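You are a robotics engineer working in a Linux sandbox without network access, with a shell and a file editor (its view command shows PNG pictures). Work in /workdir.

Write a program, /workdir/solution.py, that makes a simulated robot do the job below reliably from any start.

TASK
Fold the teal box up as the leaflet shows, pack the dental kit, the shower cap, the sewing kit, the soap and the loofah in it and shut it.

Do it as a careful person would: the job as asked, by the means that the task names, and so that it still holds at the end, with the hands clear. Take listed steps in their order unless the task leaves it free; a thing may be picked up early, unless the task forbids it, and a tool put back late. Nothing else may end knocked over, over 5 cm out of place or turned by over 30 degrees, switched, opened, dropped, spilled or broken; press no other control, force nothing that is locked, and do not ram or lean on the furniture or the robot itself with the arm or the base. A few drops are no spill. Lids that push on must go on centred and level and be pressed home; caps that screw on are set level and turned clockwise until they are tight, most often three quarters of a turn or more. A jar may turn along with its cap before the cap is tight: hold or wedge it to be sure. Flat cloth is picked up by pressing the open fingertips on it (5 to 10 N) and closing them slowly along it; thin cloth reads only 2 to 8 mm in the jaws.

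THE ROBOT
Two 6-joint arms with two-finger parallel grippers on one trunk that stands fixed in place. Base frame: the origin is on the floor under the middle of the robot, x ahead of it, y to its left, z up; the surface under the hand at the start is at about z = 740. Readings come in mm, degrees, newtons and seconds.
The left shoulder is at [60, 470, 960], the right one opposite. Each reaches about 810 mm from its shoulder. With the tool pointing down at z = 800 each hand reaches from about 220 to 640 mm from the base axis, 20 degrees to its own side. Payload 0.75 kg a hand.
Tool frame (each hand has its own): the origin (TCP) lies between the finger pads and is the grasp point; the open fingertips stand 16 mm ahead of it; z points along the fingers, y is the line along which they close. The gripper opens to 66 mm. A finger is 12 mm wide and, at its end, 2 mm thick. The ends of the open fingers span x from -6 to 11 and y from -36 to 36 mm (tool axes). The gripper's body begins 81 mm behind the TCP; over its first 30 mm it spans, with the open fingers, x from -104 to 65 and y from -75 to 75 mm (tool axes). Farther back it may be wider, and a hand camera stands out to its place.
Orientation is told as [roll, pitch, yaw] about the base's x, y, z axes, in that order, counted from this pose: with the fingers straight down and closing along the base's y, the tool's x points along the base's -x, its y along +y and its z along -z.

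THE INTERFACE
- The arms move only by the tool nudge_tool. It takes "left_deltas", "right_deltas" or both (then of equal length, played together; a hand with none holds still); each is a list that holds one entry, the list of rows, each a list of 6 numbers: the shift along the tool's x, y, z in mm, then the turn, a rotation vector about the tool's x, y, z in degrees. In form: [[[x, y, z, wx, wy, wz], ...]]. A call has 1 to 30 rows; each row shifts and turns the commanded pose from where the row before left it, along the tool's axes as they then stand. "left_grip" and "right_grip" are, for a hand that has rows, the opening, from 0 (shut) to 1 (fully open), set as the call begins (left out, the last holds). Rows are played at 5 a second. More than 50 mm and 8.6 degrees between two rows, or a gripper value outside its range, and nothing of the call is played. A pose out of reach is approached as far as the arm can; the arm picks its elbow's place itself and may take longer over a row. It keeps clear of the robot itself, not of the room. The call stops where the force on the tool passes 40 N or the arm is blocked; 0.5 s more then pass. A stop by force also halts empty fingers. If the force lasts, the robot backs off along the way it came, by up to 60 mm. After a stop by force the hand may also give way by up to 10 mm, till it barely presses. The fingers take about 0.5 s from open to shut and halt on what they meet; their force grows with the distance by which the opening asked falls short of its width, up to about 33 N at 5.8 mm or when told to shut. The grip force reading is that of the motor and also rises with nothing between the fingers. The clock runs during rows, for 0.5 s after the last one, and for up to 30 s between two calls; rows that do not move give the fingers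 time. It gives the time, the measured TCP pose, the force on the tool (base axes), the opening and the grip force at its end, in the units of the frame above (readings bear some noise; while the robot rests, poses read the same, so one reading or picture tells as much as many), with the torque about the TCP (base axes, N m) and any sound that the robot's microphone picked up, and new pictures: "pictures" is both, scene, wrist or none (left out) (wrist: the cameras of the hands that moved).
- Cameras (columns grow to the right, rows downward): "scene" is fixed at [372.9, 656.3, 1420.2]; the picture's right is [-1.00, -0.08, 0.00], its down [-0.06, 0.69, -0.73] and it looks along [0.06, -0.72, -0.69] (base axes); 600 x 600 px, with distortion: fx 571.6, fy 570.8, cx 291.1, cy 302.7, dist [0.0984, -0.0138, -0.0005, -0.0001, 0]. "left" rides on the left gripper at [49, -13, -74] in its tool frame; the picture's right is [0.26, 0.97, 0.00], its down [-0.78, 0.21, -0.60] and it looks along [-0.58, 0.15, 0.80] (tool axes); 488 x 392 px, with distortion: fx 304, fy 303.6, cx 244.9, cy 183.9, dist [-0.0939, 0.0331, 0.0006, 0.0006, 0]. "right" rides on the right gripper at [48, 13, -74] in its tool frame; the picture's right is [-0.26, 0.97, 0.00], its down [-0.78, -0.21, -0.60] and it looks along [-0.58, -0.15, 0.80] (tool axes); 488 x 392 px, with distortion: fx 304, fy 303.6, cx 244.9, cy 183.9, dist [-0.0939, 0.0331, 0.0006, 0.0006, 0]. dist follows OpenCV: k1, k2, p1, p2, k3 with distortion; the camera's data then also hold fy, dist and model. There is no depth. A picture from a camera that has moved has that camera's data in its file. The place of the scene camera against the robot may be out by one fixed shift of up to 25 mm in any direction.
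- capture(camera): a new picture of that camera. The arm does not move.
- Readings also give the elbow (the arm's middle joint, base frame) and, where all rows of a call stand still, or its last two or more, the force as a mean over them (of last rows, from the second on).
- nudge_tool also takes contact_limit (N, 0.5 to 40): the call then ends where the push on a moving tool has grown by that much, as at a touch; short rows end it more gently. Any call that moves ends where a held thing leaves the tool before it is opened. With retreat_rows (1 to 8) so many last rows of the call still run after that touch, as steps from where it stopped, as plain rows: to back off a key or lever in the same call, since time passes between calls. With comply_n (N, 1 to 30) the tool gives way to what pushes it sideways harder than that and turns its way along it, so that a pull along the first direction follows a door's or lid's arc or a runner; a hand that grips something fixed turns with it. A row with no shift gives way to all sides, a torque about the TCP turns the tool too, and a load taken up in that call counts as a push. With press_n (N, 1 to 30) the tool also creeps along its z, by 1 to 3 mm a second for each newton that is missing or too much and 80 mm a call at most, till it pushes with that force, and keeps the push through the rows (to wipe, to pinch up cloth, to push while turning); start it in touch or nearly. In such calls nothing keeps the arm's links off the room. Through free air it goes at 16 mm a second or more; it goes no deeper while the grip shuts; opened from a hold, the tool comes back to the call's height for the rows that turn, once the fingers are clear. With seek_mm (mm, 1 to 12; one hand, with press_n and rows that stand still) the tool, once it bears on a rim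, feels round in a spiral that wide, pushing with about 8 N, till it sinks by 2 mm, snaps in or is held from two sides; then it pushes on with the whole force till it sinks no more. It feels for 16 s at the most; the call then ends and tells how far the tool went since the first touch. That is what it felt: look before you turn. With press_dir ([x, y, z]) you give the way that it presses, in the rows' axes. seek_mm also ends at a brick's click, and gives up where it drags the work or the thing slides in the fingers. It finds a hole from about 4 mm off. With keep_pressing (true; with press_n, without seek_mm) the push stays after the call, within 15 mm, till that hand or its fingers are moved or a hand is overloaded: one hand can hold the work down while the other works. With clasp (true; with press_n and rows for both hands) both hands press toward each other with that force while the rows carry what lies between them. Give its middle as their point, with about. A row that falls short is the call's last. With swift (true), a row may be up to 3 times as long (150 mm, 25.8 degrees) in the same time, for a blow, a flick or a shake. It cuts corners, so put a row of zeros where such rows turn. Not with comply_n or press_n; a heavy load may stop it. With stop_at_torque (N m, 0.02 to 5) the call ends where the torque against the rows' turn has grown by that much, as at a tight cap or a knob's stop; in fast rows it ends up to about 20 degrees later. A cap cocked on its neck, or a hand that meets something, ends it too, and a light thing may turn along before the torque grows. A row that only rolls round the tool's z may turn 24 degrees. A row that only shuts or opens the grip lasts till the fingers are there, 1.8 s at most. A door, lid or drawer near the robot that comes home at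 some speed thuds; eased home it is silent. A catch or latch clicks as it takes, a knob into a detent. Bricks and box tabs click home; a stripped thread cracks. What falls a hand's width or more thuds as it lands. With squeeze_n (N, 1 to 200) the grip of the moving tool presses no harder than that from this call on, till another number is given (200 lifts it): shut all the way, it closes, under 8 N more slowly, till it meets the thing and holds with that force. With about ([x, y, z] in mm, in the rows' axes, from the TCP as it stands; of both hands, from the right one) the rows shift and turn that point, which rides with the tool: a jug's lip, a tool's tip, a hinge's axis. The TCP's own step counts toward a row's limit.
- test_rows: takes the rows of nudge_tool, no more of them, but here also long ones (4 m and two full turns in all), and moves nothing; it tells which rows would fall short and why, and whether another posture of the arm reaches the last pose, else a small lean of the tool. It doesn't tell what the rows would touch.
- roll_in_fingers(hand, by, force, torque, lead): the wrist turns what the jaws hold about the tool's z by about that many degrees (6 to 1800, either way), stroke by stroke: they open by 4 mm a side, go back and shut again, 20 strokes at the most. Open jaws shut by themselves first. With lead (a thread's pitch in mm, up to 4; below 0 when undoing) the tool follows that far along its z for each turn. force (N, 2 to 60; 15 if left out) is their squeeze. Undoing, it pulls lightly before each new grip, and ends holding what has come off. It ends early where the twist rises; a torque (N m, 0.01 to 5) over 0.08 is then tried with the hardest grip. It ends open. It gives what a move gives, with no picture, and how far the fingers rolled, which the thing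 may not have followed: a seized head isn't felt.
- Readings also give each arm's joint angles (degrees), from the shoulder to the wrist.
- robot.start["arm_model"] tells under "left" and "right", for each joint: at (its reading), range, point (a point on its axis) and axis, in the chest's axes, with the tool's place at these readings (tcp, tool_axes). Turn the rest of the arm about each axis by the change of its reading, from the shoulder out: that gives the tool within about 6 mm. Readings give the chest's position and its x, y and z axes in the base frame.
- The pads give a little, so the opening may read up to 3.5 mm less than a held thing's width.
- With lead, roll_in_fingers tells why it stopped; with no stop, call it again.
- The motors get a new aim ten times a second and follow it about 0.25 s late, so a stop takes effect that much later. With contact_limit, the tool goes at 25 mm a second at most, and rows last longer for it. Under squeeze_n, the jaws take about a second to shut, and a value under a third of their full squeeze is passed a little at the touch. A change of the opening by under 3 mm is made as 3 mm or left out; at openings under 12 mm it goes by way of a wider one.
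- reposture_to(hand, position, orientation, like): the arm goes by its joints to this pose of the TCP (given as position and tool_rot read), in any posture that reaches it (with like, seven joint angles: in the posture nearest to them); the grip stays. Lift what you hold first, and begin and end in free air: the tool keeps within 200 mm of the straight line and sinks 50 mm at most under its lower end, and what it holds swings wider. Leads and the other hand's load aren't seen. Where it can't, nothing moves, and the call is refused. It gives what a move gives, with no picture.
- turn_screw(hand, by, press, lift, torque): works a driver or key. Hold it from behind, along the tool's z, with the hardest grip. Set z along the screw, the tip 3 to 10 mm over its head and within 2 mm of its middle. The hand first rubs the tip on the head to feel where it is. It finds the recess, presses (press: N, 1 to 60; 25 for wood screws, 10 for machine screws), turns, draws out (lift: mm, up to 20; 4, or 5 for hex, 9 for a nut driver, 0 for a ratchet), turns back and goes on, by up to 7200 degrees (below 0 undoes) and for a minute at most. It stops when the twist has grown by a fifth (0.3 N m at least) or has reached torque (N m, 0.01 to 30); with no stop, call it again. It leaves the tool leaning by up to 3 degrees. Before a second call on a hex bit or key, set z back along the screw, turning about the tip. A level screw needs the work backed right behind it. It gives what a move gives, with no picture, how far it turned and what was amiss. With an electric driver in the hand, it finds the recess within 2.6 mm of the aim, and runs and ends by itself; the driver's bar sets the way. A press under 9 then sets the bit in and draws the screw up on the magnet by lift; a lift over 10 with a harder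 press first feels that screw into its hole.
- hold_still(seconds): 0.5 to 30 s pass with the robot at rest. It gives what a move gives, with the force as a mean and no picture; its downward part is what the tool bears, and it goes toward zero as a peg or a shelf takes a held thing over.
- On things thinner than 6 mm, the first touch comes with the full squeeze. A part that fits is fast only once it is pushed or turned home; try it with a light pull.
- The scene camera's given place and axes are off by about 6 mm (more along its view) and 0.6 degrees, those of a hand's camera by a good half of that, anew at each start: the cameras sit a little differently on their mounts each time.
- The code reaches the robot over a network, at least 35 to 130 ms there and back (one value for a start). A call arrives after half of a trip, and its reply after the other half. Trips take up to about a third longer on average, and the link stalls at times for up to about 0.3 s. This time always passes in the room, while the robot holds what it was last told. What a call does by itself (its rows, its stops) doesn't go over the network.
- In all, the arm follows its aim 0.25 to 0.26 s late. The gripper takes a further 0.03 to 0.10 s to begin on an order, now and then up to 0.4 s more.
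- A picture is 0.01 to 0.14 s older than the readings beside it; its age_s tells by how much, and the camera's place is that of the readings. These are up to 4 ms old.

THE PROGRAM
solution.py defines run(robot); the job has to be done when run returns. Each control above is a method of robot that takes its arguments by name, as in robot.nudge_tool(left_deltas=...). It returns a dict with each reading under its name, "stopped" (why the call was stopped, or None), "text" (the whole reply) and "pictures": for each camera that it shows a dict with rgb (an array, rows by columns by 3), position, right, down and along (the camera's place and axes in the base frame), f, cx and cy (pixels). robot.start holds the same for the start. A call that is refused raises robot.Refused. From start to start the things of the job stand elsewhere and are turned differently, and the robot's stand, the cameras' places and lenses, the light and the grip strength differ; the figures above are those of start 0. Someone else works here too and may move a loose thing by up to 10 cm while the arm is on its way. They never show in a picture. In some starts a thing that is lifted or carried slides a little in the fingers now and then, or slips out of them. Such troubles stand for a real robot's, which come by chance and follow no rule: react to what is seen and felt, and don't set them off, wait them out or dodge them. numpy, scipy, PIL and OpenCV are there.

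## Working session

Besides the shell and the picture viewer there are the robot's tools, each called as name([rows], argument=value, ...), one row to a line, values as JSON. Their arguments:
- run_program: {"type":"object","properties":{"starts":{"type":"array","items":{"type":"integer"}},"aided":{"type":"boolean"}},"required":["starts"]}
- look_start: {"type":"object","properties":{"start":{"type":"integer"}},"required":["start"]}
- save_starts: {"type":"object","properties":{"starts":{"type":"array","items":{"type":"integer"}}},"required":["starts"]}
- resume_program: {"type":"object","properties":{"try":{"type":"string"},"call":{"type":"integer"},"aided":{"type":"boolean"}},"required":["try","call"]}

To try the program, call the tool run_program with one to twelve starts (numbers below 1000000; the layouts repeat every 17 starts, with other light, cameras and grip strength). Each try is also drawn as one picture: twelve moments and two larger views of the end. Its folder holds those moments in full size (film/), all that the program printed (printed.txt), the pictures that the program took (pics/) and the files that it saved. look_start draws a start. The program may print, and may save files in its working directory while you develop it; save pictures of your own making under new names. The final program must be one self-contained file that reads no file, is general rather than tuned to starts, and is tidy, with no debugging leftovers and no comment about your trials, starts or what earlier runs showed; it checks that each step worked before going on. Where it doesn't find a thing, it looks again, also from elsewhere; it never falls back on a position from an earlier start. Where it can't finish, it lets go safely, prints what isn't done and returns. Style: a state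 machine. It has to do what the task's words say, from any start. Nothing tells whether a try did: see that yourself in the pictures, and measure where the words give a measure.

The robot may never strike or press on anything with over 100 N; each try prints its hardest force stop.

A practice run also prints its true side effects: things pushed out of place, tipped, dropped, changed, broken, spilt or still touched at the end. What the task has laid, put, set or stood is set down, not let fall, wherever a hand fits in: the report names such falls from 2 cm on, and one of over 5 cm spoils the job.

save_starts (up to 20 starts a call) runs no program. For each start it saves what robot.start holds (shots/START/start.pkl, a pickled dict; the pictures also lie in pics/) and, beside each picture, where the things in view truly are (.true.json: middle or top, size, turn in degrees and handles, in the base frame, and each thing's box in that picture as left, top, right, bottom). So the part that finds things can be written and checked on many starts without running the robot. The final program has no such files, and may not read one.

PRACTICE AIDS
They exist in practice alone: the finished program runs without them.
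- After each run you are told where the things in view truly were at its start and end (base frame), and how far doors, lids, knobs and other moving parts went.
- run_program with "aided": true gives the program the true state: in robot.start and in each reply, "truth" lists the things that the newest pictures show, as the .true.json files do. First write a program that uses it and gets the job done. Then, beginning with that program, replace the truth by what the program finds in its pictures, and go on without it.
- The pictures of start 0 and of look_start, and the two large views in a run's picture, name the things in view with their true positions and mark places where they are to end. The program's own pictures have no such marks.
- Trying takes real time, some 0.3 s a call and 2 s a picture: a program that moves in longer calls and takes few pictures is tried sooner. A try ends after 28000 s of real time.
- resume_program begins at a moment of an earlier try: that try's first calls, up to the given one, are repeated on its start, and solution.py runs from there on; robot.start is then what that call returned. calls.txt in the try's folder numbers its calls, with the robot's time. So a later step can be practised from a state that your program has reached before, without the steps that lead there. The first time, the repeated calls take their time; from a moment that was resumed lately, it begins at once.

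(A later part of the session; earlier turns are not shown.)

```bash
cd /workdir && cat src/p4_motion.py src/p5_strokes.py
```

```text
# ------------------------------------------------------------------ moving

MID = (0, 0, TIP)
NO_LOAD = (0, 0, 0, *MID)


class Arm:
    """Turns wanted true tool poses and pushes into commands for soft joints with friction."""
    FRICTION = np.array([.17, .71, .48, .2, .23, .19])
    SAG = np.array([0, -.16, -.07, -.3, -.5, 0])
    STIFFNESS = np.radians([90, 255, 250, 45, 70, 20]) * 1000

    def __init__(self, name, reading):
        self.name = name
        self.offsets = np.zeros(6)
        self.opening = OPEN
        self.read(reading)
        self.restart()
        self.command = self.setpoint(self.aim, self.load)

    def read(self, reading):
        turn = Rotation.from_euler('xyz', reading[self.name + '_tool_rot'], degrees=True).as_matrix()
        self.reported = rigid(reading[self.name + '_position'], turn) @ DOWN
        self.q = ik(self.name, self.reported)
        self.width = reading[self.name + '_gripper_width']
        self.force = np.linalg.norm(reading[self.name + '_wrist_force'])

    def restart(self):
        """After a stop the robot goes on from where it is."""
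        self.command, self.sure = self.reported, False
        self.aim = self.pose()
        self.bias = np.zeros(3)
        self.way = np.zeros(6)
        self.load = np.array(NO_LOAD, float)
        self.last = self.q.copy()

    def pose(self):
        return fk(self.name, self.q + self.offsets)

    def error(self):
        return self.pose()[:3, 3] - self.aim[:3, 3]

    def trim(self):
        """Makes up for the error that the tool has in free air."""
        self.bias = self.bias - np.clip(self.error(), -6, 6)

    def setpoint(self, M, load):
        """The command that brings the tool to M while it pushes with a load (force, point in the tool frame)."""
        q = ik(self.name, shift(*self.bias) @ M)
        waist, elbow, fore, wrist, tool = links(self.name, q)
        points = np.array([F[:3, 3] for F in (waist, waist, elbow, fore, fore, fore)])
        axes = np.array([F[:3, k] for F, k in ((waist, 2), (waist, 1), (waist, 1), (fore, 2), (fore, 1), (tool, 2))])
        masses = ((points[0] + points[2]) / 2, .8, 2), ((points[2] + points[3]) / 2, .7, 3), (points[3] + M[:3, :3] @ [-6, 0, 80], .8, 6)
        weight = sum(kg * np.cross(at - points, [0, 0, -9.81e-3]) * (np.arange(6) < n)[:, None] for at, kg, n in masses)
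        give = np.cross(axes, apply(M, load[3:]) - points) @ load[:3] / self.STIFFNESS
        q -= self.offsets
        moved = abs(q - self.last) > .06
        self.way = np.where(moved, np.sign(q - self.last), self.way)
        self.last = np.where(moved, q, self.last)
        return fk(self.name, q + give + self.SAG * (weight * axes).sum(1) + self.FRICTION * self.way)

    def commands(self, path, load):
        """Commands along a path, over which the load changes evenly to the given one."""
        begin = self.load
        self.load = begin if load is None else np.array(load, float)
        out = [self.command]
        for i, M in enumerate(path):
            out += line(out[-1], self.setpoint(M, begin + (self.load - begin) * (i + 1) / len(path)), 49, 8.5)
        self.aim = path[-1]
        return out[1:]


def route(hand, A, B, room, wanted=22):
    """Rows from A to B that keep room(poses) at the wanted mm, or at what the ends have; None if there are none."""
    rng = np.random.default_rng(0)
    t = np.linspace(0, 1, 25)[:, None]
    lifts = np.array([0, 40, 90, 150, 220])[:, None] * np.linspace(0, 1, 7)
    up, down = ik(hand, shift(z=lifts) @ A), ik(hand, shift(z=lifts[:, ::-1]) @ B)
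    swerves = np.r_[np.zeros((1, 6)), rng.normal(size=(40, 6)) * [16, 12, 12, 20, 15, 30] * rng.uniform(.3, 1.3, (40, 1))]
    tries = np.array([np.r_[u[:-1], u[-1] + t * (d[0] - u[-1]) + np.sin(np.pi * t) * s, d[1:]] for u, d in zip(up, down) for s in swerves])
    poses = fk(hand, tries)
    turn = np.degrees(np.arccos(np.clip((np.einsum('...ij,...ij', poses[:, 1:, :3, :3], poses[:, :-1, :3, :3]) - 1) / 2, -1, 1)))
    rows = np.cumsum(np.c_[np.zeros(len(tries)), np.maximum(norm(np.diff(poses[..., :3, 3], axis=1)) / 42, turn / 7.6) + 1e-6], 1)
    first, last = room(np.array([A, B]))
    need = np.minimum(wanted, np.minimum(first + 3 * rows, last + 3 * (rows[:, -1:] - rows)) - 2)
    for batch in np.split(np.argsort(rows[:, -1]), [2, 12, 50]):
        for k in batch[(room(poses[batch]) >= need[batch]).all(1)][:1]:
            at = np.linspace(0, rows[k, -1], int(rows[k, -1]) + 2)[1:]
            return list(fk(hand, np.column_stack([np.interp(at, rows[k], q) for q in tries[k].T])))


class Hands:
    """Both arms, with the cameras."""

    def __init__(self, robot):
        self.robot = robot
        self.arm = {h: Arm(h, robot.start) for h in HANDS}
        self.cargo = {h: np.zeros((0, 4)) for h in HANDS}
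        self.clicks = 0
        self.take(robot.start)
        self.mount = {v.camera: v.mount for v in self.views if v.camera in HANDS}

    def take(self, reply):
        self.clicks += reply['text'].count('click')
        if 'left_position' in reply:
            self.readings = reply
            for arm in self.arm.values():
                arm.read(reply)
        self.views = [View(c, p, self.arm.get(c)) for c, p in (reply.get('pictures') or {}).items()]
        return reply

    def capture(self, *cameras):
        views = []
        for camera in cameras:
            self.take(self.robot.capture(camera=camera))
            views += self.views
        return views

    def settle(self, hand):
        """Rows are relative, and stops change the robot's command; in free air a move by the joints sets it anew."""
        arm = self.arm[hand]
        if arm.sure and norm(arm.error()) < 5:
            return
        turn = Rotation.from_matrix((arm.command @ DOWN)[:3, :3]).as_euler('xyz', degrees=True)
        with contextlib.suppress(self.robot.Refused):
            self.take(self.robot.reposture_to(hand=hand, position=arm.command[:3, 3].tolist(), orientation=turn.tolist(),
                                              like=self.readings[hand + '_joint angles']))
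            arm.sure = True

    def move(self, paths, loads={}, grips={}, **options):
        """Plays a path for each given hand; raises Blocked where the robot stops."""
        commands = {h: self.arm[h].commands(path, loads.get(h)) for h, path in paths.items()}
        n = max(map(len, commands.values()))
        for i in range(0, n, 30):
            args = {k: v for k, v in options.items() if v is not None}
            for h, c in commands.items():
                arm = self.arm[h]
                c = [arm.command] + (c + c[-1:] * (n - len(c)))[i:i + 30]
                args[h + '_deltas'] = [[untwist(inv(A) @ B).tolist() for A, B in zip(c, c[1:])]]
                arm.command = c[-1]
                if grips.get(h) is not None:
                    args[h + '_grip'] = grips[h] / OPEN
                    arm.opening = grips[h]
            reply = self.take(self.robot.nudge_tool(**args))
            if reply['stopped'] or 'out of reach' in reply['text']:
                for h in paths:
                    if reply['stopped'] or h + ' hand out of reach' in reply['text']:
                        self.arm[h].restart()
                raise Blocked(reply['stopped'] or 'out of reach')
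        return reply

    def go(self, hand, *goals, mm=25., deg=6., least=1, load=None, grip=None, **options):
        """Takes one hand through some poses in straight lines."""
        path = [self.arm[hand].aim]
        for goal in goals:
            path += line(path[-1], goal, mm, deg, least)
        return self.move({hand: path[1:]}, {hand: load}, {hand: grip}, **options)

    def stay(self, hand, rows, **options):
        return self.go(hand, self.arm[hand].aim, least=rows, **options)

    def room(self, hand, poses, blocks, other=None, opening=OPEN):
        """How far (mm) a hand at these poses keeps from its limits, the blocks and the other arm."""
        balls = arm_balls(hand, poses, np.r_[hand_balls(opening), self.cargo[hand]])
        room = np.minimum(reach(hand, poses) + 8, gap(balls, blocks + [TABLE_TOP]))
        if other is not None:
            room = np.minimum(room, apart(arm_balls(hand, poses), arm_balls(OTHER[hand], other)) - 6)
        return room

    def rest(self, hand, blocks):
        """A pose on the hand's own side, out of the other's way."""
        x, y, z, spin = grid((270, 330, 400), (260, 340, 420, 500), (930, 1000), range(0, 360, 30)).T
        poses = shift(x, y * np.sign(SHOULDER[hand][1]), z) @ rot('z', spin) @ DOWN
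        return poses[np.argmax(np.minimum(self.room(hand, poses, blocks), 40) + y / 30 - self.effort(hand, poses) / 4)]

    def travel(self, goals, blocks, grips={}):
        """Takes one hand or both through free air to their goals, by way of their rests if need be."""
        if self.cross(goals, blocks, grips):
            return
        for h in goals:
            self.cross({h: self.rest(h, blocks)}, blocks, {})
        if not self.cross(goals, blocks, grips):
            raise Failed('no free way for the ' + ' and '.join(goals) + ' hand')

    def cross(self, goals, blocks, grips):
        """Moves the hands together if they can, else in turn; tells whether there was a way."""
        now = {h: self.arm[h].aim for h in HANDS}
        opening = {h: max(self.arm[h].opening, grips.get(h, 0)) for h in HANDS}

        def way(h, other):
            if other is None or apart(arm_balls(h, goals[h]), arm_balls(OTHER[h], other)) > 8:
                return route(h, now[h], goals[h], lambda poses: self.room(h, poses, blocks, other, opening[h]))

        def plans():
            if len(goals) == 2:
                paths = {h: way(h, None) for h in HANDS}
                if all(paths.values()):
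                    n = max(map(len, paths.values()))
                    balls = [arm_balls(h, np.array(p + p[-1:] * (n - len(p)))) for h, p in paths.items()]
                    room = apart(*balls)
                    if room.min() >= min(35, room[0] - 1, room[-1] - 1):
                        yield [paths]
                for h, g in OTHER.items():
                    yield [{h: way(h, now[g])}, {g: way(g, goals[h])}]
            else:
                yield [{h: way(h, now[OTHER[h]]) for h in goals}]

        for plan in plans():
            if all(all(paths.values()) for paths in plan):
                for h in goals:
                    self.arm[h].bias = np.zeros(3)
                for paths in plan:
                    self.move({h: p + p[-1:] for h, p in paths.items()}, dict.fromkeys(paths, NO_LOAD), grips)
                    for h in paths:
                        self.settle(h)
                return True
        return False

    def outlooks(self, hand, target, distances):
        """Tool poses from which the hand's camera looks down at a point."""
        heading, lean, spin, distance = grid(range(0, 360, 45), (8, 25, 42), range(0, 360, 30), distances).T
        M = rot('z', heading) @ rot('y', lean) @ rot('z', spin) @ DOWN
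        camera = M @ self.mount[hand]
        M[:, :3, 3] = target - camera[:, :3, 3] - distance[:, None] * camera[:, :3, 2]
        return M[camera[:, 2, 2] < -.55]

    def effort(self, hand, poses):
        """About how many rows it takes to get to these poses."""
        arm = self.arm[hand]
        return (abs(ik(hand, poses) - ik(hand, arm.aim)) / [5, 5, 6, 9, 8, 8]).max(-1)
# ------------------------------------------------------------------ the folds
# A stroke is given in the frame of a crease: u across it and out, v along it, w up.

OUTER, INNER = (0, OPEN / 2, TIP), (0, -OPEN / 2 - 1, TIP)
ACROSS = rigid((0, 0, 0), [[0, 1, 0], [1, 0, 0], [0, 0, -1]])
ROLL = 16

# The hand goes through the poses while its point pushes with the force; then it does what the duty names.
Move = namedtuple('Move', 'poses force point grip mm rows duty')


def move(*poses, force=(0, 0, 0), point=OUTER, grip=None, mm=6, rows=1, duty=None):
    return Move(poses, np.array(force, float), np.array(point, float), grip, mm, rows, duty)


def pad(u, v, w, lean=0, roll=0, yaw=0, point=OUTER):
    """The tool pose that has this point of a finger at u, v, w, with the jaws across the crease."""
    return shift(u, v, w) @ rot('z', yaw) @ rot('x', roll) @ rot('y', lean) @ ACROSS @ shift(*-np.array(point, float))


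def at_rest(angle):
    """The angle to which a crease springs back from this one."""
    return .585 * angle - 4.5


def corner(s):
    """The corner of the fingertip that has got under the card."""
    return 6 * s, OPEN / 2, TIP - 12 * sind(ROLL)


def on_edge(u, w, lean, s):
    return pad(u, 12.5 * s, w, lean, -ROLL * s, 10 * s, corner(s))


def on_face(r, angle, s, lean=7):
    lean, roll = np.interp(angle, (105, 165), (lean, max(25, lean + 8))), np.interp(angle, (105, 165), (ROLL, 10))
    return pad(r * cosd(angle) + 1.5 * sind(angle), 6 * s, 1.5 + r * sind(angle) - 1.5 * cosd(angle), lean, -roll * s)


def get_under(length, s, push, lean=7):
    """One corner of a fingertip lifts the card's edge by friction, and the other walks in under it."""
    first, u, w = (-6 * s, OPEN / 2, TIP), length - push / 4, 12 * sind(ROLL)

    def at(u, w, roll, yaw=-10):
        return pad(u, 0, w, lean, roll * s, yaw * s, first)

    return [move(at(length + 12, 45, 3), grip=OPEN),
            move(at(length + 8, 12, 3), mm=9, duty='aim'),
            move(at(length + 7, 0, 3), mm=4),
            move(force=(0, 0, -6), point=first, rows=2, duty='feel'),
            move(at(length + 7, 2, 3), at(length + 1, -.5, 3), point=first, mm=2),
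            move(at(u, 0, 3), force=(-push, 0, -4), point=first, mm=2, rows=3, duty='edge'),
            move(at(u, w / 2, -ROLL / 2), force=(-push, 0, -3), point=first, duty='stay low'),
            move(at(u, w, -ROLL), force=(-push, 0, -3), point=first, duty='stay low'),
            move(at(u, w, -ROLL, 0), on_edge(u, w + 1, lean, s), force=(-push, 0, 0), point=corner(s), mm=25, duty='rise')]


def lift(length, start, s, push, lean):
    """Raises a panel by its edge from where it rests to 55 degrees."""
    def at(angle, out=0):
        return on_edge((length - 2) * cosd(angle) + 1.5 * sind(angle) + out, length * sind(angle), lean + min(8, angle / 1.5), s)

    first = np.degrees(5 / length)
    if start < first:
        moves = get_under(length, s, push, lean)
    else:
        below = max(min(start, 55) - 2 * first, first / 2)
        moves = [move(shift(z=55) @ at(below, 12), grip=OPEN), move(at(below, 12), mm=12)]
    angles = [a for a in (2 * first, 3.2 * first, 25, 35, 45, 55) if a > min(start, 54)]
    return moves + [move(*map(at, angles), force=(-.8 * push, 0, 0), point=corner(s), mm=length / 13)]


def bend(length, r, start, top, press, s, lean):
    """Folds a short panel over to the top angle, so that it springs back to about upright."""
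    moves = lift(length, start, s, 10, lean)
    for angles, force in (((78,), (-5, 0, -1)), ((95, 115), (-6, 0, -3)), ((130, 145), (-4, 0, -6)), ((160, 176), (-1, 0, -press))):
        if angles[0] < top:
            moves.append(move(*[on_face(r, min(a, top), s, lean) for a in angles], force=force))
    last = moves[-1]
    back = [on_face(r, a, s, lean) for a in (150, 125, 100, 80, 60) if at_rest(top) - 30 < a < top]
    return moves + [move(force=last.force, rows=10, duty='gauge'), move(*back, mm=10), move(shift(z=60) @ back[-1], mm=25)]


def twist_ear(start, turn, tilt):
    """Pinches an ear by its upper edge and twists it far round; u, v, w are those of its upright hinge."""
    def at(angle, w=38):
        return rot('z', angle * turn) @ pad(0, 40 * turn, w, roll=tilt * turn, point=MID)

    start = np.clip(start + 15, -20, 80)
    return [move(at(start, 85), grip=60 if start < 60 else 36),
            move(at(start, 62), mm=9, duty='aim'),
            move(at(start), mm=9),
            move(grip=0, rows=3, duty='pinched'),
            move(*map(at, np.linspace(start, 168, 12)[1:]), mm=25),
            move(rows=8, duty='pinched'),
            move(*map(at, np.linspace(168, 90, 6)[1:]), mm=25),
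            move(grip=30, rows=2),
            move(at(90, 95), mm=25)]


def raise_front(front, turn, s):
    """Breaks the double crease at the top of the front wall, then raises the wall."""
    def at(u, w, lean):
        return pad(u, 6 * s, w, lean, -8 * s)

    if turn > 25:
        u = max(51 * cosd(front) + 57 * cosd(front + turn), 56) + 14
        moves = [move(at(u, 90, 8), grip=OPEN), move(at(u, 22, 8), at(62, 30, 5), mm=10)]
    else:
        moves = get_under(107.7, s, 7) + [
            move(on_edge(105, 12, 10, s), on_edge(102, 24, 15, s), on_edge(96, 36, 15, s), force=(-5, 0, 0), point=corner(s), mm=5),
            move(on_edge(84, 40, 8, s), on_edge(74, 38, 5, s), force=(-7, 0, -2), point=corner(s), mm=5)]
    return moves + [move(at(55, 37, 0), at(36, 33, 3), force=(-6, 0, -2), mm=5),
                    move(at(27, 28, 8), at(21, 23, 12), force=(-4, 0, -6), mm=4),
                    move(force=(-4, 0, -6), rows=4),
                    move(at(36, 35, 10), at(66, 32, 10), at(66, 12, 20), mm=9),
                    move(at(58, 4, 22), force=(-5, 0, -1), mm=5),
                    move(at(55, 9, 22), at(53, 17, 22), force=(-7, 0, 4), mm=5),
                    move(at(48, 29, 22), at(40, 40, 22), at(29, 49, 22), force=(-6, 0, 3), mm=5),
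                    move(at(50, 40, 18), at(66, 28, 12), mm=12),
                    move(at(70, 110, 12), mm=25)]


def roll_over(front, roll):
    """One finger holds the front wall upright while the other rolls the inner wall over the ears and into the slots."""
    def outer(u, w, lean, opening):
        return pad(u, 0, w, lean, roll, point=(0, opening / 2, TIP))

    def under(angle):
        r = np.interp(angle, (20, 85), (46, 43))
        return outer(r * cosd(angle), 1.5 + r * sind(angle), np.interp(angle, (10, 85), (20, 42)), OPEN)

    def astride(opening, w, lean=0, u=1.5, force=(0, 0, 0), **options):
        return move(outer(u, w, lean, max(opening, 10)), grip=opening, force=force, point=MID, **options)

    start = np.clip(front - 12, 8, 50)
    clear = under(start) @ shift(y=9)
    return [move(clear @ shift(z=-85), grip=OPEN),
            move(clear @ shift(z=-55), mm=10, duty='aim'),
            move(clear, mm=12),
            move(*map(under, np.linspace(start, 85, 7)), force=(-5, 0, 0)),
            *[astride(opening, 44, 42, 3, (-5, 0, 0)) for opening in (59, 52, 45, 39)],
            astride(39, 43, 24, 2, (-4, 0, -2)),
            astride(39, 37, 4, force=(-2, 0, -6)),
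            astride(32, 30, force=(-2, 0, -8), rows=3),
            astride(25, 22, force=(-2, 0, -8), rows=3),
            astride(25, 6, force=(-2, 0, -6), mm=4),
            astride(18, 6, force=(-1, 0, -4), rows=3),
            astride(12, 6, force=(0, 0, -3), rows=3),
            astride(0, 6, rows=3),
            astride(0, 6, 6, rows=4),
            astride(0, 6, -10, rows=8),
            move(rows=2, duty='gripped'),
            move(grip=30, rows=2),
            move(outer(1.5, 20, 0, 10), outer(1.5, 80, 0, 10), mm=20)]


def press_home(v, roll):
    """Presses the top of the front wall down until its tabs click."""
    def at(w):
        return pad(-4.5, v, w + 2 * abs(sind(roll)), 0, roll, 90, MID)

    return ([move(at(85), grip=0), move(at(65), mm=10), move(at(55), mm=4)] +
            [move(force=(0, 0, -n), point=MID, rows=4) for n in (12, 22)] + [move(at(65), mm=5), move(at(110), mm=25)])


def tip_up(start, lean, roll):
    """Bends the crease of the back wall, which is held flat, by pushing the tray over by its front wall."""
    def at(angle, out=0):
        return shift(*apply(rot('y', angle), (-175 - out, 0, 35))) @ pad(0, 0, 1.5, -np.interp(angle, (0, 90), (40, lean)), roll, point=MID)

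    def push(*angles, force=8, **options):
        return move(*map(at, angles), force=apply(rot('y', angles[-1]), (force, 0, 0)), point=MID, **options)

    moves = [move(shift(z=60) @ at(start, 16), grip=0), move(at(start, 16), mm=12, duty='aim'), move(at(start), mm=4), push(start, rows=3)]
    moves += [push(a - 10, a, mm=11) for a in (15, 35, 55, 75, 92) if a > start + 10]
    return moves + [push(93, rows=8), push(85, 75, 65, force=6, mm=14), push(55, 45, force=4, mm=12),
                    move(at(45, 12), mm=4), move(shift(z=50) @ at(45, 30), mm=25)]


def shut_lid(back, lid, roll):
    """Draws the lid over by its far corner, squeezes the flap in behind the front wall and presses the lid home."""
    def on(back, lid, inset, lean=0, opening=OPEN):
        a = back + lid
        u = 51.1 * cosd(back) + (163.1 - inset) * cosd(a) + 1.5 * sind(a)
        w = 1.5 + 51.1 * sind(back) + (163.1 - inset) * sind(a) - 1.5 * cosd(a)
        return pad(u, 0, w, lean, roll, point=(0, opening / 2 + 1, TIP))

    def hook(back, lid):
        return shift(z=-22) @ on(back, lid, 0) if back + lid < 90 else on(back, lid, 24)

    swing = [(b, l) for b, l in ((55, 3), (65, 7), (75, 10), (85, 12), (90, 22), (90, 34), (90, 46), (90, 58)) if b + l > back + lid]
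    start = shift(10) @ hook(back, lid)
    return [move(shift(z=80) @ start, grip=OPEN),
            move(start, mm=15),
            move(*[hook(*k) for k in swing], force=(-1, 0, -.5), mm=16),
            move(on(90, 60, 50, 12), force=(0, 0, -1.5)),
            move(on(90, 64, 50, 0, 58), grip=58, force=(-3, 0, -1.5), rows=4),
            move(on(90, 66, 50, -7, 48), grip=48, force=(-5, 0, -1.5), rows=4),
            move(on(90, 72, 50, -13, 48), on(90, 79, 50, -20, 48), force=(-5, 0, -2), mm=4),
            move(on(90, 82, 48, 0), grip=OPEN, force=(0, 0, -2), duty='release'),
            move(on(90, 90, 44, 0), force=(0, 0, -4), mm=4),
            move(force=(0, 0, -14), rows=5),
            move(shift(z=8) @ on(90, 90, 44), mm=4),
            move(shift(z=90) @ on(90, 90, 44), mm=25)]
```

```bash
cd /workdir && cat src/p6_plan.py src/p7_pack.py
```

```text
# ------------------------------------------------------------------ planning

SIDES = ['right', 'left']
EARS = [f'{side}_{end}_ear' for end in ('front', 'back') for side in SIDES]
LID_PARTS = ['right_wing', 'left_wing', 'flap']
STAGES = [SIDES, EARS, ['front'], ['inner'], ['tabs'], ['back'], LID_PARTS]
WALL_TOP = 54.1
ENOUGH, AMPLE = 12, 20

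Stroke = namedtuple('Stroke', 'frame moves flip cost')
Plan = namedtuple('Plan', 'score margin hand stroke hold')


def poses_of(stroke):
    return stroke.frame @ np.array([M for m in stroke.moves for M in m.poses]) @ rot('z', stroke.flip)


def pressing(spots, tilts):
    """Poses in which the shut fingers stand on these spots, with the spot and the tilt of each."""
    turns = np.r_[grid([0], [0], range(0, 360, 90)), grid(range(0, 360, 45), tilts, range(0, 360, 90))]
    heading, tilt, spin = np.tile(turns, (len(spots), 1)).T
    spots = np.repeat(spots, len(turns), 0)
    return shift(*spots.T) @ shift(z=5 * sind(tilt)) @ rot('z', heading) @ rot('y', tilt) @ rot('z', spin) @ shift(z=TIP) @ DOWN, spots, tilt


def slippery(poses):
    """Whether fingers that stand in these poses touch with their smooth flank instead of their pads."""
    return poses[..., 2, 0] < -.4


def places_of(rows):
    """The frames of footprints at rows of x, y and yaw."""
    return shift(rows[..., 0], rows[..., 1], TABLE) @ rot('z', rows[..., 2])


def tipping(state, tilt):
    """The states of the box while it is rocked about its back crease to this tilt."""
    return [BOX.state(state, tilt=t) for t in np.linspace(state[4], tilt, int(np.ceil(abs(tilt - state[4]) / 4)) + 1)]


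def wall_grips(state):
    """Poses that pinch a standing wall of the box, in the frame of its base, each with a cost."""
    walls = [(side, 0, state[BOX.index(side)]) for side in SIDES if state[BOX.index(side)] > 65]
    if state[BOX.index('top')] > 80:
        walls.append(('front', -3.4, 90))
    level = BOX.state(unplaced(state), tilt=0)
    return [(BOX.crease(level, wall) @ rot('y', 90 - angle) @ pad(u, v, 30, roll=roll, point=MID) @ rot('z', flip),
             abs(v) / 25 + abs(roll) / 10 + 5 * (wall == 'front'))
            for wall, u, angle in walls for v, roll, flip in grid((-45, 0, 45), range(-45, 46, 15), (0, 180))]


class Step:
    """One fold of the box in this state: the strokes that make it, and where the other hand may hold the box down.

    All is given in the frame of the box's footprint.
    """

    def __init__(self, name, state):
        self.name = name
        self.before = BOX.state(unplaced(state), tilt=state[BOX.index('back')] * (name in LID_PARTS + ['back']))
        self.strokes, self.spots, self.press, self.tilts = [], None, 0, (20, 35, 50)
        self.swept, self.failures = [], []
        kind = ('side' if name in SIDES else 'ear' if name in EARS else 'lid_part' if name in LID_PARTS else name)
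        self.after = BOX.state(self.before, **getattr(self, 'design_' + kind)())
        self.states = [self.before, *self.swept, self.after]
        self.keys = np.array([P[np.linspace(0, len(P) - 1, 14).round().astype(int)] for P in map(poses_of, self.strokes)])
        self.cost = np.array([[s.cost] for s in self.strokes], float)
        self.pair = 99 + 0 * self.cost
        if self.press:
            self.choose_holds()

    def angle(self, part):
        return self.before[BOX.index(part)]

    def achieved(self, state):
        """Whether the box in this state shows the fold."""
        def angle(*parts):
            return sum(state[BOX.index(part)] for part in parts)

        if self.name in ('inner', 'tabs'):
            return angle('front') > 78 and angle('top', 'inner') > 160
        if self.name == 'shut':
            return angle('back', 'lid') > 174 and angle('flap') > 80
        least = {'front': 12, 'back': 24, 'flap': 40}.get(self.name, 80)
        return angle(self.name) > least and (self.name != 'front' or angle('top', 'inner') > 55)

    def add(self, frame, moves, cost=0):
        self.strokes += [Stroke(frame, moves, flip, cost) for flip in (0, 180)]

    def sweep(self, part, passed, failed):
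        self.swept += [BOX.state(self.before, **{part: a}) for a in passed]
        self.failures += [BOX.state(self.before, **{part: a}) for a in failed]

    def design_side(self):
        crease = BOX.crease(self.before, self.name)
        for v, s, lean in itertools.product((-58, 0, 58), (1, -1), (7, 22)):
            self.add(crease @ shift(y=v - 6 * s), bend(51.5, 42, self.angle(self.name), 166, 15, s, lean), abs(v) / 30 + lean / 5)
        self.spots, self.press = grid(range(-60, 61, 30), (-110, -60, -30, 0, 30, 60, 110), [3]), 22
        self.sweep(self.name, (45, 125, 165), range(0, 80, 12))
        return {self.name: 88, self.name + '_front_ear': -25, self.name + '_back_ear': -25}

    def design_ear(self):
        x, y = BOX.hinges[BOX.names.index(self.name)][:2, 3]
        turn = np.sign(x * y)
        for tilt in (0, 12):
            self.add(shift(x, y) @ rot('z', 0 if x > 0 else 180), twist_ear(self.angle(self.name), turn, tilt), tilt / 6)
        self.spots, self.press = grid((-75, -35, 0, 35, 75), (-178, -155, -115, -55, -20, 20, 55, 115, 160, 200), [3]), 15
        self.sweep(self.name, (30, 160), range(-40, 60, 15))
        return {self.name: 90}

    def design_front(self):
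        for v, s in itertools.product((-12, 0, 12), (1, -1)):
            moves = raise_front(self.angle('front'), self.angle('top') + self.angle('inner'), s)
            self.add(BOX.crease(self.before, 'front') @ shift(y=v - 6 * s), moves, abs(v) / 8)
        self.spots, self.press = grid(range(-60, 61, 20), (0, 20, 40, 55), [3]), 20
        self.swept = [BOX.state(self.before, front=60, top=40, inner=40)]
        self.failures = [BOX.state(self.before, front=f, top=t, inner=t) for f in (0, 25) for t in (0, 12, 25, 40) if f + t < 65]
        return dict(front=28, top=40, inner=40)

    def design_inner(self):
        for v, roll in itertools.product((-10, 0, 10), (-12, 0, 12)):
            self.add(BOX.crease(self.before, 'front') @ shift(y=v), roll_over(self.angle('front'), roll), abs(v) / 6 + abs(roll) / 4)
        self.spots, self.press = grid(range(-60, 61, 20), (20, 40, 55, 110, 170), [3]), 15
        self.swept = [BOX.state(self.before, front=88, top=40, inner=40)]
        self.failures = [BOX.state(self.before, front=f, top=t, inner=t) for f in (20, 45, 65, 80) for t in (40, 55, 70)]
        return dict(front=90, top=82, inner=97)

    def design_tabs(self):
        for v, roll in itertools.product((-20, 0, 20), (-20, 0, 20)):
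            self.add(BOX.crease(self.before, 'front') @ shift(y=v), press_home(v, roll), abs(v) / 10 + abs(roll) / 4)
        self.failures = [BOX.state(self.before, front=f, top=50, inner=55) for f in (45, 60, 80)]
        return dict(front=90, top=90, inner=90)

    def design_back(self):
        def tipped(*angles):
            return [BOX.state(self.before, back=a, tilt=a) for a in angles]

        crease = BOX.crease(tipped(0)[0], 'back')
        for v, lean, roll in itertools.product((-35, 0, 35), (15, 40), (-25, 0, 25)):
            self.add(crease @ shift(y=v), tip_up(max(0, self.angle('back')), lean, roll), abs(v) / 20 + abs(roll) / 8 + lean / 20)
        self.spots, self.press, self.tilts = grid((-18, 0, 18), (108, 116), [3]), 20, (35, 50)
        self.swept, self.failures = tipped(25, 70, 92), tipped(0, 12, 24, 48) + [BOX.state(self.before, back=45, tilt=0)]
        return dict(back=36, tilt=36)

    def design_lid_part(self):
        self.before[BOX.index('lid')] = 0
        top, offsets = (105, (-45, 0, 45)) if self.name == 'flap' else (172, (-20, 0, 20))
        for v, s, lean in itertools.product(offsets, (1, -1), (7, 22)):
            self.add(BOX.crease(self.before, self.name) @ shift(y=v), bend(43.3, 32, self.angle(self.name), top, 9, s, lean), abs(v) / 30 + lean / 5)
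        self.spots, self.press = grid(range(-60, 61, 30), (195, 220, 250, 275) + (110, 160) * (self.name != 'flap'), [3]), 20
        self.sweep(self.name, (45, 90, top), range(0, int(at_rest(top)) - 10, 12))
        return {self.name: at_rest(top)}

    def design_shut(self):
        for v, roll in itertools.product((-45, 0, 45), (-20, -10, 0, 10, 20)):
            moves = shut_lid(self.angle('back'), self.angle('lid'), roll)
            self.add(BOX.crease(self.before, 'back') @ shift(y=v), moves, abs(v) / 30 + abs(roll) / 5)
        self.spots, self.press, self.tilts = grid(range(-90, 91, 30), [-84], [WALL_TOP]), 15, (35, 50)
        self.swept = [BOX.state(self.before, back=90, lid=a) for a in (0, 30, 50, 64)]
        self.failures = [BOX.state(self.before, back=b, lid=a) for b in (47, 70, 88) for a in range(0, 85, 10)]
        return dict(back=90, lid=90, flap=90, right_wing=92, left_wing=92)

    def within_reach(self, places):
        """A quick test of places for the box: whether the wrists could be near enough to the shoulders."""
        def near(hand, poses):
            wrists = poses[..., :3, 3] - HAND * poses[..., :3, 2]
            shoulders = np.einsum('nji,nj->ni', places[:, :3, :3], SHOULDER[hand] - places[:, :3, 3])
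            return np.any([(norm(shoulders[:, None] - w) < 592).all(1) for w in wrists], 0)

        return np.any([near(hand, self.keys) & (near(other, self.holds[::3, None]) if self.press else True) for hand, other in OTHER.items()], 0)

    def choose_holds(self):
        """Keeps the poses of the holding hand that are clear of the card and of the working hand."""
        holds, spots, tilt = pressing(self.spots, self.tilts)
        balls = hand_balls(0)
        card = [block for s in self.states[:-1] for block in BOX.blocks(s)]
        clear = gap(placed(balls[balls[:, 2] < 0], holds), card + [(shift(z=-500), TABLE_TOP[1])]) >= 3
        holds, spots, tilt = holds[clear], spots[clear], tilt[clear]
        hull, radii = placed(HULL, holds)
        pair = np.array([np.min([apart(placed(HULL, M), (hull, radii)) for M in keys[::2]], 0) for keys in self.keys])
        offside = np.array([abs(apply(inv(s.frame), spots)[:, 1]) for s in self.strokes]) * (self.name not in EARS + ['shut'])
        pair[offside > 90] = -99
        used = pair.max(0) >= ENOUGH
        self.holds, self.spots, self.pair = holds[used], spots[used], pair[:, used]
        self.cost = self.cost + (tilt / 7 + offside / 8 + 10 * slippery(holds))[:, used]


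class Chart:
    """The places to which the box in this state can slide, as rows of x, y and yaw, with the ways there."""

    def __init__(self, room, state, turning):
        self.room, self.state = room, state
        here = state[[0, 1, 3]]
        cells = grid(range(-30, 31), range(-45, 46), range(-30 * turning, 30 * turning + 1))
        rows = here + cells * [16, 16, 6]
        reached = np.min([norm(rows[:, :2] - at[:2]) for at in SHOULDER.values()], 0) < 760
        cells = cells[reached & (rows[:, 0] > min(230, here[0] - 1)) & (abs(rows[:, 1] - 60) < max(330, abs(here[1] - 60) + 1)) | ~cells.any(1)]
        cells = cells[np.argsort(norm(cells), kind='stable')]
        clear = room.fits(state, places_of(here + cells * [16, 16, 6]))
        free = clear >= min(6, clear[0] - 2)
        self.rows = here + cells[free] * [16, 16, 6]
        i, j = cKDTree(cells[free]).query_pairs(1.8, output_type='ndarray').T
        lengths = norm((self.rows[i] - self.rows[j]) * [1, 1, 2]) * (1 + 6 / np.clip(clear[free][j], 2, 30))
        graph = csr_matrix((lengths, (i, j)), shape=(len(self.rows),) * 2)
        self.far, self.before = csgraph.dijkstra(graph, False, 0, return_predecessors=True)

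    def way(self, k):
        """The states of the box along a smooth way to a place."""
        way = [k]
        while way[-1]:
            way.append(self.before[way[-1]])
        way = self.rows[way[::-1]]
        for _ in range(30 * (len(way) > 2)):
            smooth = (way[:-2] + way[1:-1] + way[2:]) / 3
            ok = self.room.fits(self.state, places_of(smooth)) >= np.minimum(self.room.fits(self.state, places_of(way[1:-1])), 16)
            way[1:-1][ok] = smooth[ok]
        return [BOX.state(self.state, x=x, y=y, yaw=yaw) for x, y, yaw in way]


class Room:
    """The table with what stands on it; tells where the box may lie and how the hands can work on it."""

    def __init__(self, corners):
        self.table = cv2.convexHull(np.float32(corners[:, :2]).copy())[:, 0].astype(float)
        self.leaflet, self.board = [], []

    def inside(self, points):
        """How far points lie within the part of the table that is known."""
        along = np.roll(self.table, -1, 0) - self.table
        inward = along[:, ::-1] * [-1, 1] / norm(along)[:, None]
        return (points[..., :2] @ inward.T - (self.table * inward).sum(1)).min(-1)

    def fits(self, state, places):
        """The room (mm) around the box in this state when its footprint is at these places."""
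        if len(places) > 2000:
            return np.concatenate([self.fits(state, part) for part in np.array_split(places, len(places) // 1000)])
        rim = BOX.rim_points(BOX.frames(unplaced(state)))[::7]
        raised = rim[rim[:, 2] > 12]
        room = gap((apply(places, rim), 0), self.leaflet + self.board + [COLUMN])
        if len(raised):
            room = np.minimum(room, gap((apply(places, raised), 0), [DECK]))
        middle = (0, 200 if state[4] > 20 else 0, 0)
        return np.minimum(room, self.inside(apply(places, [middle])[..., 0, :]) - 30)

    def free(self, hand, poses, opening=OPEN, board=True):
        """The room left to a hand at work, which keeps off the board too unless it works there."""
        room = reach(hand, poses)
        near = room > 0
        balls = arm_balls(hand, poses[near], hand_balls(opening))
        room[near] = np.minimum(room[near], gap(balls, self.leaflet + self.board * board) + 4)
        return room

    def plan(self, step, place, least=ENOUGH, thorough=True):
        """The best way to do a step with the box at this place, if there is one."""
        keys, plans = place @ step.keys, []
        tips = apply(keys, [MID])[..., 0, :]
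        footed = np.where(tips[..., 2] < TABLE + 12, self.inside(tips) + ENOUGH, 99).min(1)
        for hand, other in OTHER.items():
            margin = np.minimum(np.minimum(self.free(hand, keys).min(1) * unbroken(hand, keys), footed)[:, None], step.pair)
            if step.press:
                margin[:, (margin.max(0) < least) | (self.inside(apply(place, step.spots)) < 10)] = -99
                used = margin.max(0) >= least
                margin[:, used] = np.minimum(margin[:, used], self.free(other, place @ step.holds[used], 0))
            score = np.where(margin < least, -np.inf, np.minimum(margin, 28) - step.cost)
            for k in np.argsort(-score, axis=None)[:30 if thorough else 1]:
                i, j = np.unravel_index(k, score.shape)
                if score[i, j] == -np.inf:
                    break
                hold, m = step.holds[j] if step.press else None, min(margin[i, j], 28)
                if step.press and thorough:
                    m = min(m, apart(arm_balls(hand, keys[i]), arm_balls(other, place @ hold)).min())
                if m >= least:
                    plans.append(Plan(m - step.cost[i, j], m, hand, step.strokes[i], hold))
        return max(plans, key=lambda p: p.score, default=None)

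    def prospects(self, steps, chart, merit):
        """Places on a chart, the best first: the first step can be done there, and as many of the others as may be."""
        places = places_of(chart.rows)
        clear = np.where(np.isfinite(chart.far), 30., 0)
        for s in steps[0].states[::-1]:
            ok = clear >= ENOUGH
            clear[ok] = np.minimum(clear[ok], self.fits(s, places[ok]))
        fitting = np.flatnonzero(clear >= ENOUGH)
        fitting = fitting[steps[0].within_reach(places[fitting])]
        scores = {}
        for k in np.random.default_rng(0).permutation(fitting)[:2000]:
            plan = self.plan(steps[0], places[k], AMPLE - 4, False)
            if plan:
                scores[k] = clear[k] / 3 - chart.far[k] / 35 + 2 * plan.score
            if len(scores) == 120:
                break
        rated = []
        for value, k in sorted(zip(list(scores.values()) + merit(places[list(scores)]), scores), reverse=True)[:60]:
            if not self.plan(steps[0], places[k], AMPLE - 4):
                continue
            for step in steps[1:]:
                plan = self.suits(step, places[k], AMPLE - 4, False)
                if not plan:
                    break
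                value += 6 + plan.score / 3
            rated.append((value, k))
        return [k for _, k in sorted(rated, reverse=True)]

    def suits(self, step, place, least=ENOUGH, thorough=True):
        """Like plan, where the box also has room for the step."""
        if min(self.fits(s, place[None])[0] for s in step.states) >= least - 8:
            return self.plan(step, place, least, thorough)

    def best_hand(self, paths, costs, opening, board=True):
        """The hand and the number of the path that it can follow best, if there is any."""
        margins = np.array([self.free(hand, paths, opening, board).min(1) * unbroken(hand, paths) for hand in HANDS])
        score = np.where(margins >= ENOUGH, np.minimum(margins, 28) - costs, -np.inf)
        h, k = np.unravel_index(score.argmax(), score.shape)
        return (HANDS[h], k) if score[h, k] > -np.inf else None

    def legs(self, states):
        """Hands with their paths that pinch a wall and take the box through these states, and the state after each."""
        grips, costs = map(np.array, zip(*wall_grips(states[0])))
        paths = np.array([BOX.frames(s)[0] for s in states]) @ grips[:, None]
        legs, first = [], 0
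        while first < len(states) - 1:
            margins = np.array([self.free(hand, paths[:, first:], 36) for hand in HANDS])
            jumps = np.array([abs(np.diff(ik(hand, paths[:, first:]), axis=1)).max(-1) > 60 for hand in HANDS])
            margins = np.minimum.accumulate(np.where(np.insert(jumps, 0, False, -1), 0, margins), -1)
            steady = [s[4] in (states[0][4], states[-1][4]) for s in states[first:]]
            ends = np.flatnonzero((margins >= ENOUGH + 2).any((0, 1)) & steady)
            if not ends.any() or len(legs) == 4:
                return None
            h, k = np.unravel_index(np.argmax(np.minimum(margins[..., ends[-1]], 28) - costs - 99 * (margins[..., ends[-1]] < ENOUGH)), margins.shape[:2])
            legs.append((HANDS[h], paths[k, first:first + ends[-1] + 1], states[first + ends[-1]]))
            first += ends[-1]
        return legs

    def slide(self, spots, way, blocks, gripping):
        """A hand and its path that set the shut fingers on one of the spots, clear of the blocks, and take them along a way."""
        poses, spots, tilt = pressing(spots, (15, 30, 42, 52))
        clear = np.min([gap(placed(hand_balls(0), shift(z=z) @ poses), blocks) for z in (0, 15, 30)], 0)
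        usable = (clear > 3) & (gap(placed(hand_balls(0)[1:7], poses), [TABLE_TOP]) > 0) & ~(slippery(poses) & gripping)
        cost = tilt / 6 + norm(spots - spots.mean(0)) / 25 - np.minimum(clear, 18)
        paths = shift(*way.T) @ poses[usable, None]
        best = usable.any() and self.best_hand(paths[:, ::max(1, len(way) // 4)], cost[usable], 0, False)
        return (best[0], paths[best[1]]) if best else None

    def shove(self, board, heading, distance, blocks):
        """A hand and its path that push the board by its edge, in line with its middle."""
        slant = abs(np.array([cosd(heading - board[3]), sind(heading - board[3])]))
        k = np.argmax(slant / BOARD.size[:2])
        if slant[k] < cosd(29):
            return None
        way = np.array([cosd(heading), sind(heading), 0])
        spot = board[:3] - way * (BOARD.size[k] / 2 + 16) / slant[k]
        return self.slide(spot[None], np.linspace(0, distance + 11 / slant[k], 9)[:, None] * way, blocks + BOARD.blocks(board), False)
# ------------------------------------------------------------------ packing

LONG_SLOTS = np.array([(0., 58)])
SHORT_SLOTS = grid((-42, 42), (17, -38))
PICK_PLAY, PUT_PLAY, STRETCHED = 18, 7, 9
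FLOOR = (np.array([0, 5., 0]), np.array([91., 76, 0]))

Item = namedtuple('Item', 'shape state')
Transfer = namedtuple('Transfer', 'hand grip width goal')


def item_grips(shape):
    """Poses that take an item by two of its sides, in its own frame, with the width between the jaws and a cost.

    Grips that lean or lie off the middle reach farther, and cost more than STRETCHED.
    """
    options = [(axis, roll, off, lean, flip) for axis in (0, 1) if shape.size[axis] < OPEN - 8
               for roll, off, lean, flip in itertools.product(range(-48, 49, 12), (0, .15, .3), (0, -13, 13), (0, 180))
               if (abs(roll) > 30 or not off and not lean) and (shape.size[axis] < 35 or not lean)]
    axis, roll, off, lean, flip = np.array(options).T
    width, length = shape.size[axis.astype(int)], shape.size[1 - axis.astype(int)]
    height = np.maximum(shape.size[2] / 2, 3 + 8 * cosd(roll) + 6 * abs(sind(roll))) + 18 * abs(sind(lean))
    poses = (rot('z', 90 * axis) @ shift(0, -off * length * np.sign(roll), height) @ rot('y', lean) @ rot('x', roll)
             @ ACROSS @ shift(z=8 - TIP) @ rot('z', flip))
    stretch = 20 * off + abs(lean) / 3
    return poses, width, abs(roll) / 8 + np.maximum(width - 48, 0) / 4 + stretch + STRETCHED * (stretch > 0)


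def outline_points(shape):
    return shape.rim[shape.rim[:, 2] == 0][::2] + [0, 0, shape.size[2] / 2]


def in_box(item, box):
    """Whether an item lies on the floor of the box."""
    points = apply(inv(stand(box)) @ stand(item.state), outline_points(item.shape))
    return (abs(points - FLOOR[0])[:, :2] < FLOOR[1][:2] + 4).all()


def straddles(room, hand, poses, opening, blocks):
    """The room (mm) for a hand that comes straight down to these poses among the blocks."""
    margin = room.free(hand, poses, opening, False)
    for z in (0, 20, 45):
        ok = margin >= ENOUGH
        raised = shift(z=z) @ poses[ok]
        margin[ok] = np.minimum(margin[ok], np.minimum(reach(hand, raised), 11 + 2 * gap(placed(hand_balls(opening), raised), blocks)))
    return margin


def berths(item, box, packed):
    """Free places for an item on the floor of the box, each with a cost."""
    slots = LONG_SLOTS if item.shape.size[0] > 100 else SHORT_SLOTS
    offsets = grid(range(-12, 13, 4), range(-12, 13, 6), range(0, 360, 90))
    if len(slots) == 1:
        offsets = grid((-10, 0, 10), (*range(-120, -100, 5), -8, -4, 0, 4), (0, 180))
    x, y, yaw = np.concatenate([offsets + [*slot, 0] for slot in slots]).T
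    places = stand(box) @ shift(x, y, 3) @ rot('z', yaw)
    points = apply(places, outline_points(item.shape))
    walls = (FLOOR[1][:2] - abs(apply(inv(stand(box)), points) - FLOOR[0])[..., :2]).min((1, 2))
    clear = np.minimum(walls, gap((points, 0), packed))
    cost = np.tile(norm(offsets[:, :2]), len(slots)) / 2 + 8 * (yaw % 180 > 0) - np.minimum(clear, 8) - y / 40
    return places[clear >= 4], cost[clear >= 4]


def ratings(room, shape, blocks, places, play, wanted=True):
    """How well each hand, with each (wanted) grip, gets at an item at each of the places."""
    grips, widths, costs = item_grips(shape)
    margins = np.zeros((len(HANDS), len(grips), len(places)))
    for h, k in np.argwhere(np.broadcast_to(wanted, margins.shape[:2])):
        margins[h, k] = straddles(room, HANDS[h], places @ grips[k], min(OPEN, widths[k] + play), blocks)
    return np.where(margins >= ENOUGH, np.minimum(margins, 20) - costs[:, None] / 2, -np.inf)


def picks(room, shape, blocks, pose):
    """The ratings for taking an item from this pose; a hand stretches only if it has to."""
    rating = ratings(room, shape, blocks, pose[None], PICK_PLAY)
    plain = item_grips(shape)[2][:, None] < STRETCHED
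    return np.where(plain | ~(np.isfinite(rating) & plain).any(1, keepdims=True), rating, -np.inf)


def slot_share(room, shape, pose, blocks, box, places):
    """For each place of the box, the share of the slots to which one hand can take an item from this pose."""
    grips, widths, _ = item_grips(shape)
    slots = LONG_SLOTS if shape.size[0] > 100 else SHORT_SLOTS
    spots = (shift(*slots.T, 3)[:, None] @ rot('z', np.arange(0, 360, 90 if len(slots) > 1 else 180)))
    reached = np.zeros((len(places), len(slots)), bool)
    for h, k in np.argwhere(np.isfinite(picks(room, shape, blocks, pose)[..., 0])):
        poses = spots @ grips[k]
        clear = gap(placed(hand_balls(widths[k] + PUT_PLAY), poses), BOX.blocks(box, ['base'])) > 0
        reached |= ((reach(HANDS[h], places[:, None, None] @ poses) > ENOUGH + 4) & clear).any(-1)
    return reached.mean(1)


def transfer(room, item, blocks, goals, costs, stopovers):
    """The best way to take an item to one of the goals or, failing that, to a stopover from which it can be done."""
    grips, widths, grip_costs = item_grips(item.shape)
    pick = picks(room, item.shape, blocks, stand(item.state))
    score = pick + ratings(room, item.shape, blocks, goals, PUT_PLAY, np.isfinite(pick[..., 0])) - costs
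    if np.isfinite(pick).any() and not np.isfinite(score).any():
        put = ratings(room, item.shape, blocks, goals, PUT_PLAY, grip_costs < STRETCHED) - costs
        goals, there = stopovers, ratings(room, item.shape, blocks, stopovers, PICK_PLAY, np.isfinite(pick[..., 0]) | np.isfinite(put).any(-1))
        onward = (there + put.max(-1, keepdims=True, initial=-np.inf)).max((0, 1))
        score = pick + there + onward - norm(goals[:, :2, 3] - item.state[:2]) / 60
    if np.isfinite(score).any():
        h, k, n = np.unravel_index(score.argmax(), score.shape)
        return Transfer(HANDS[h], grips[k], widths[k], goals[n])
```

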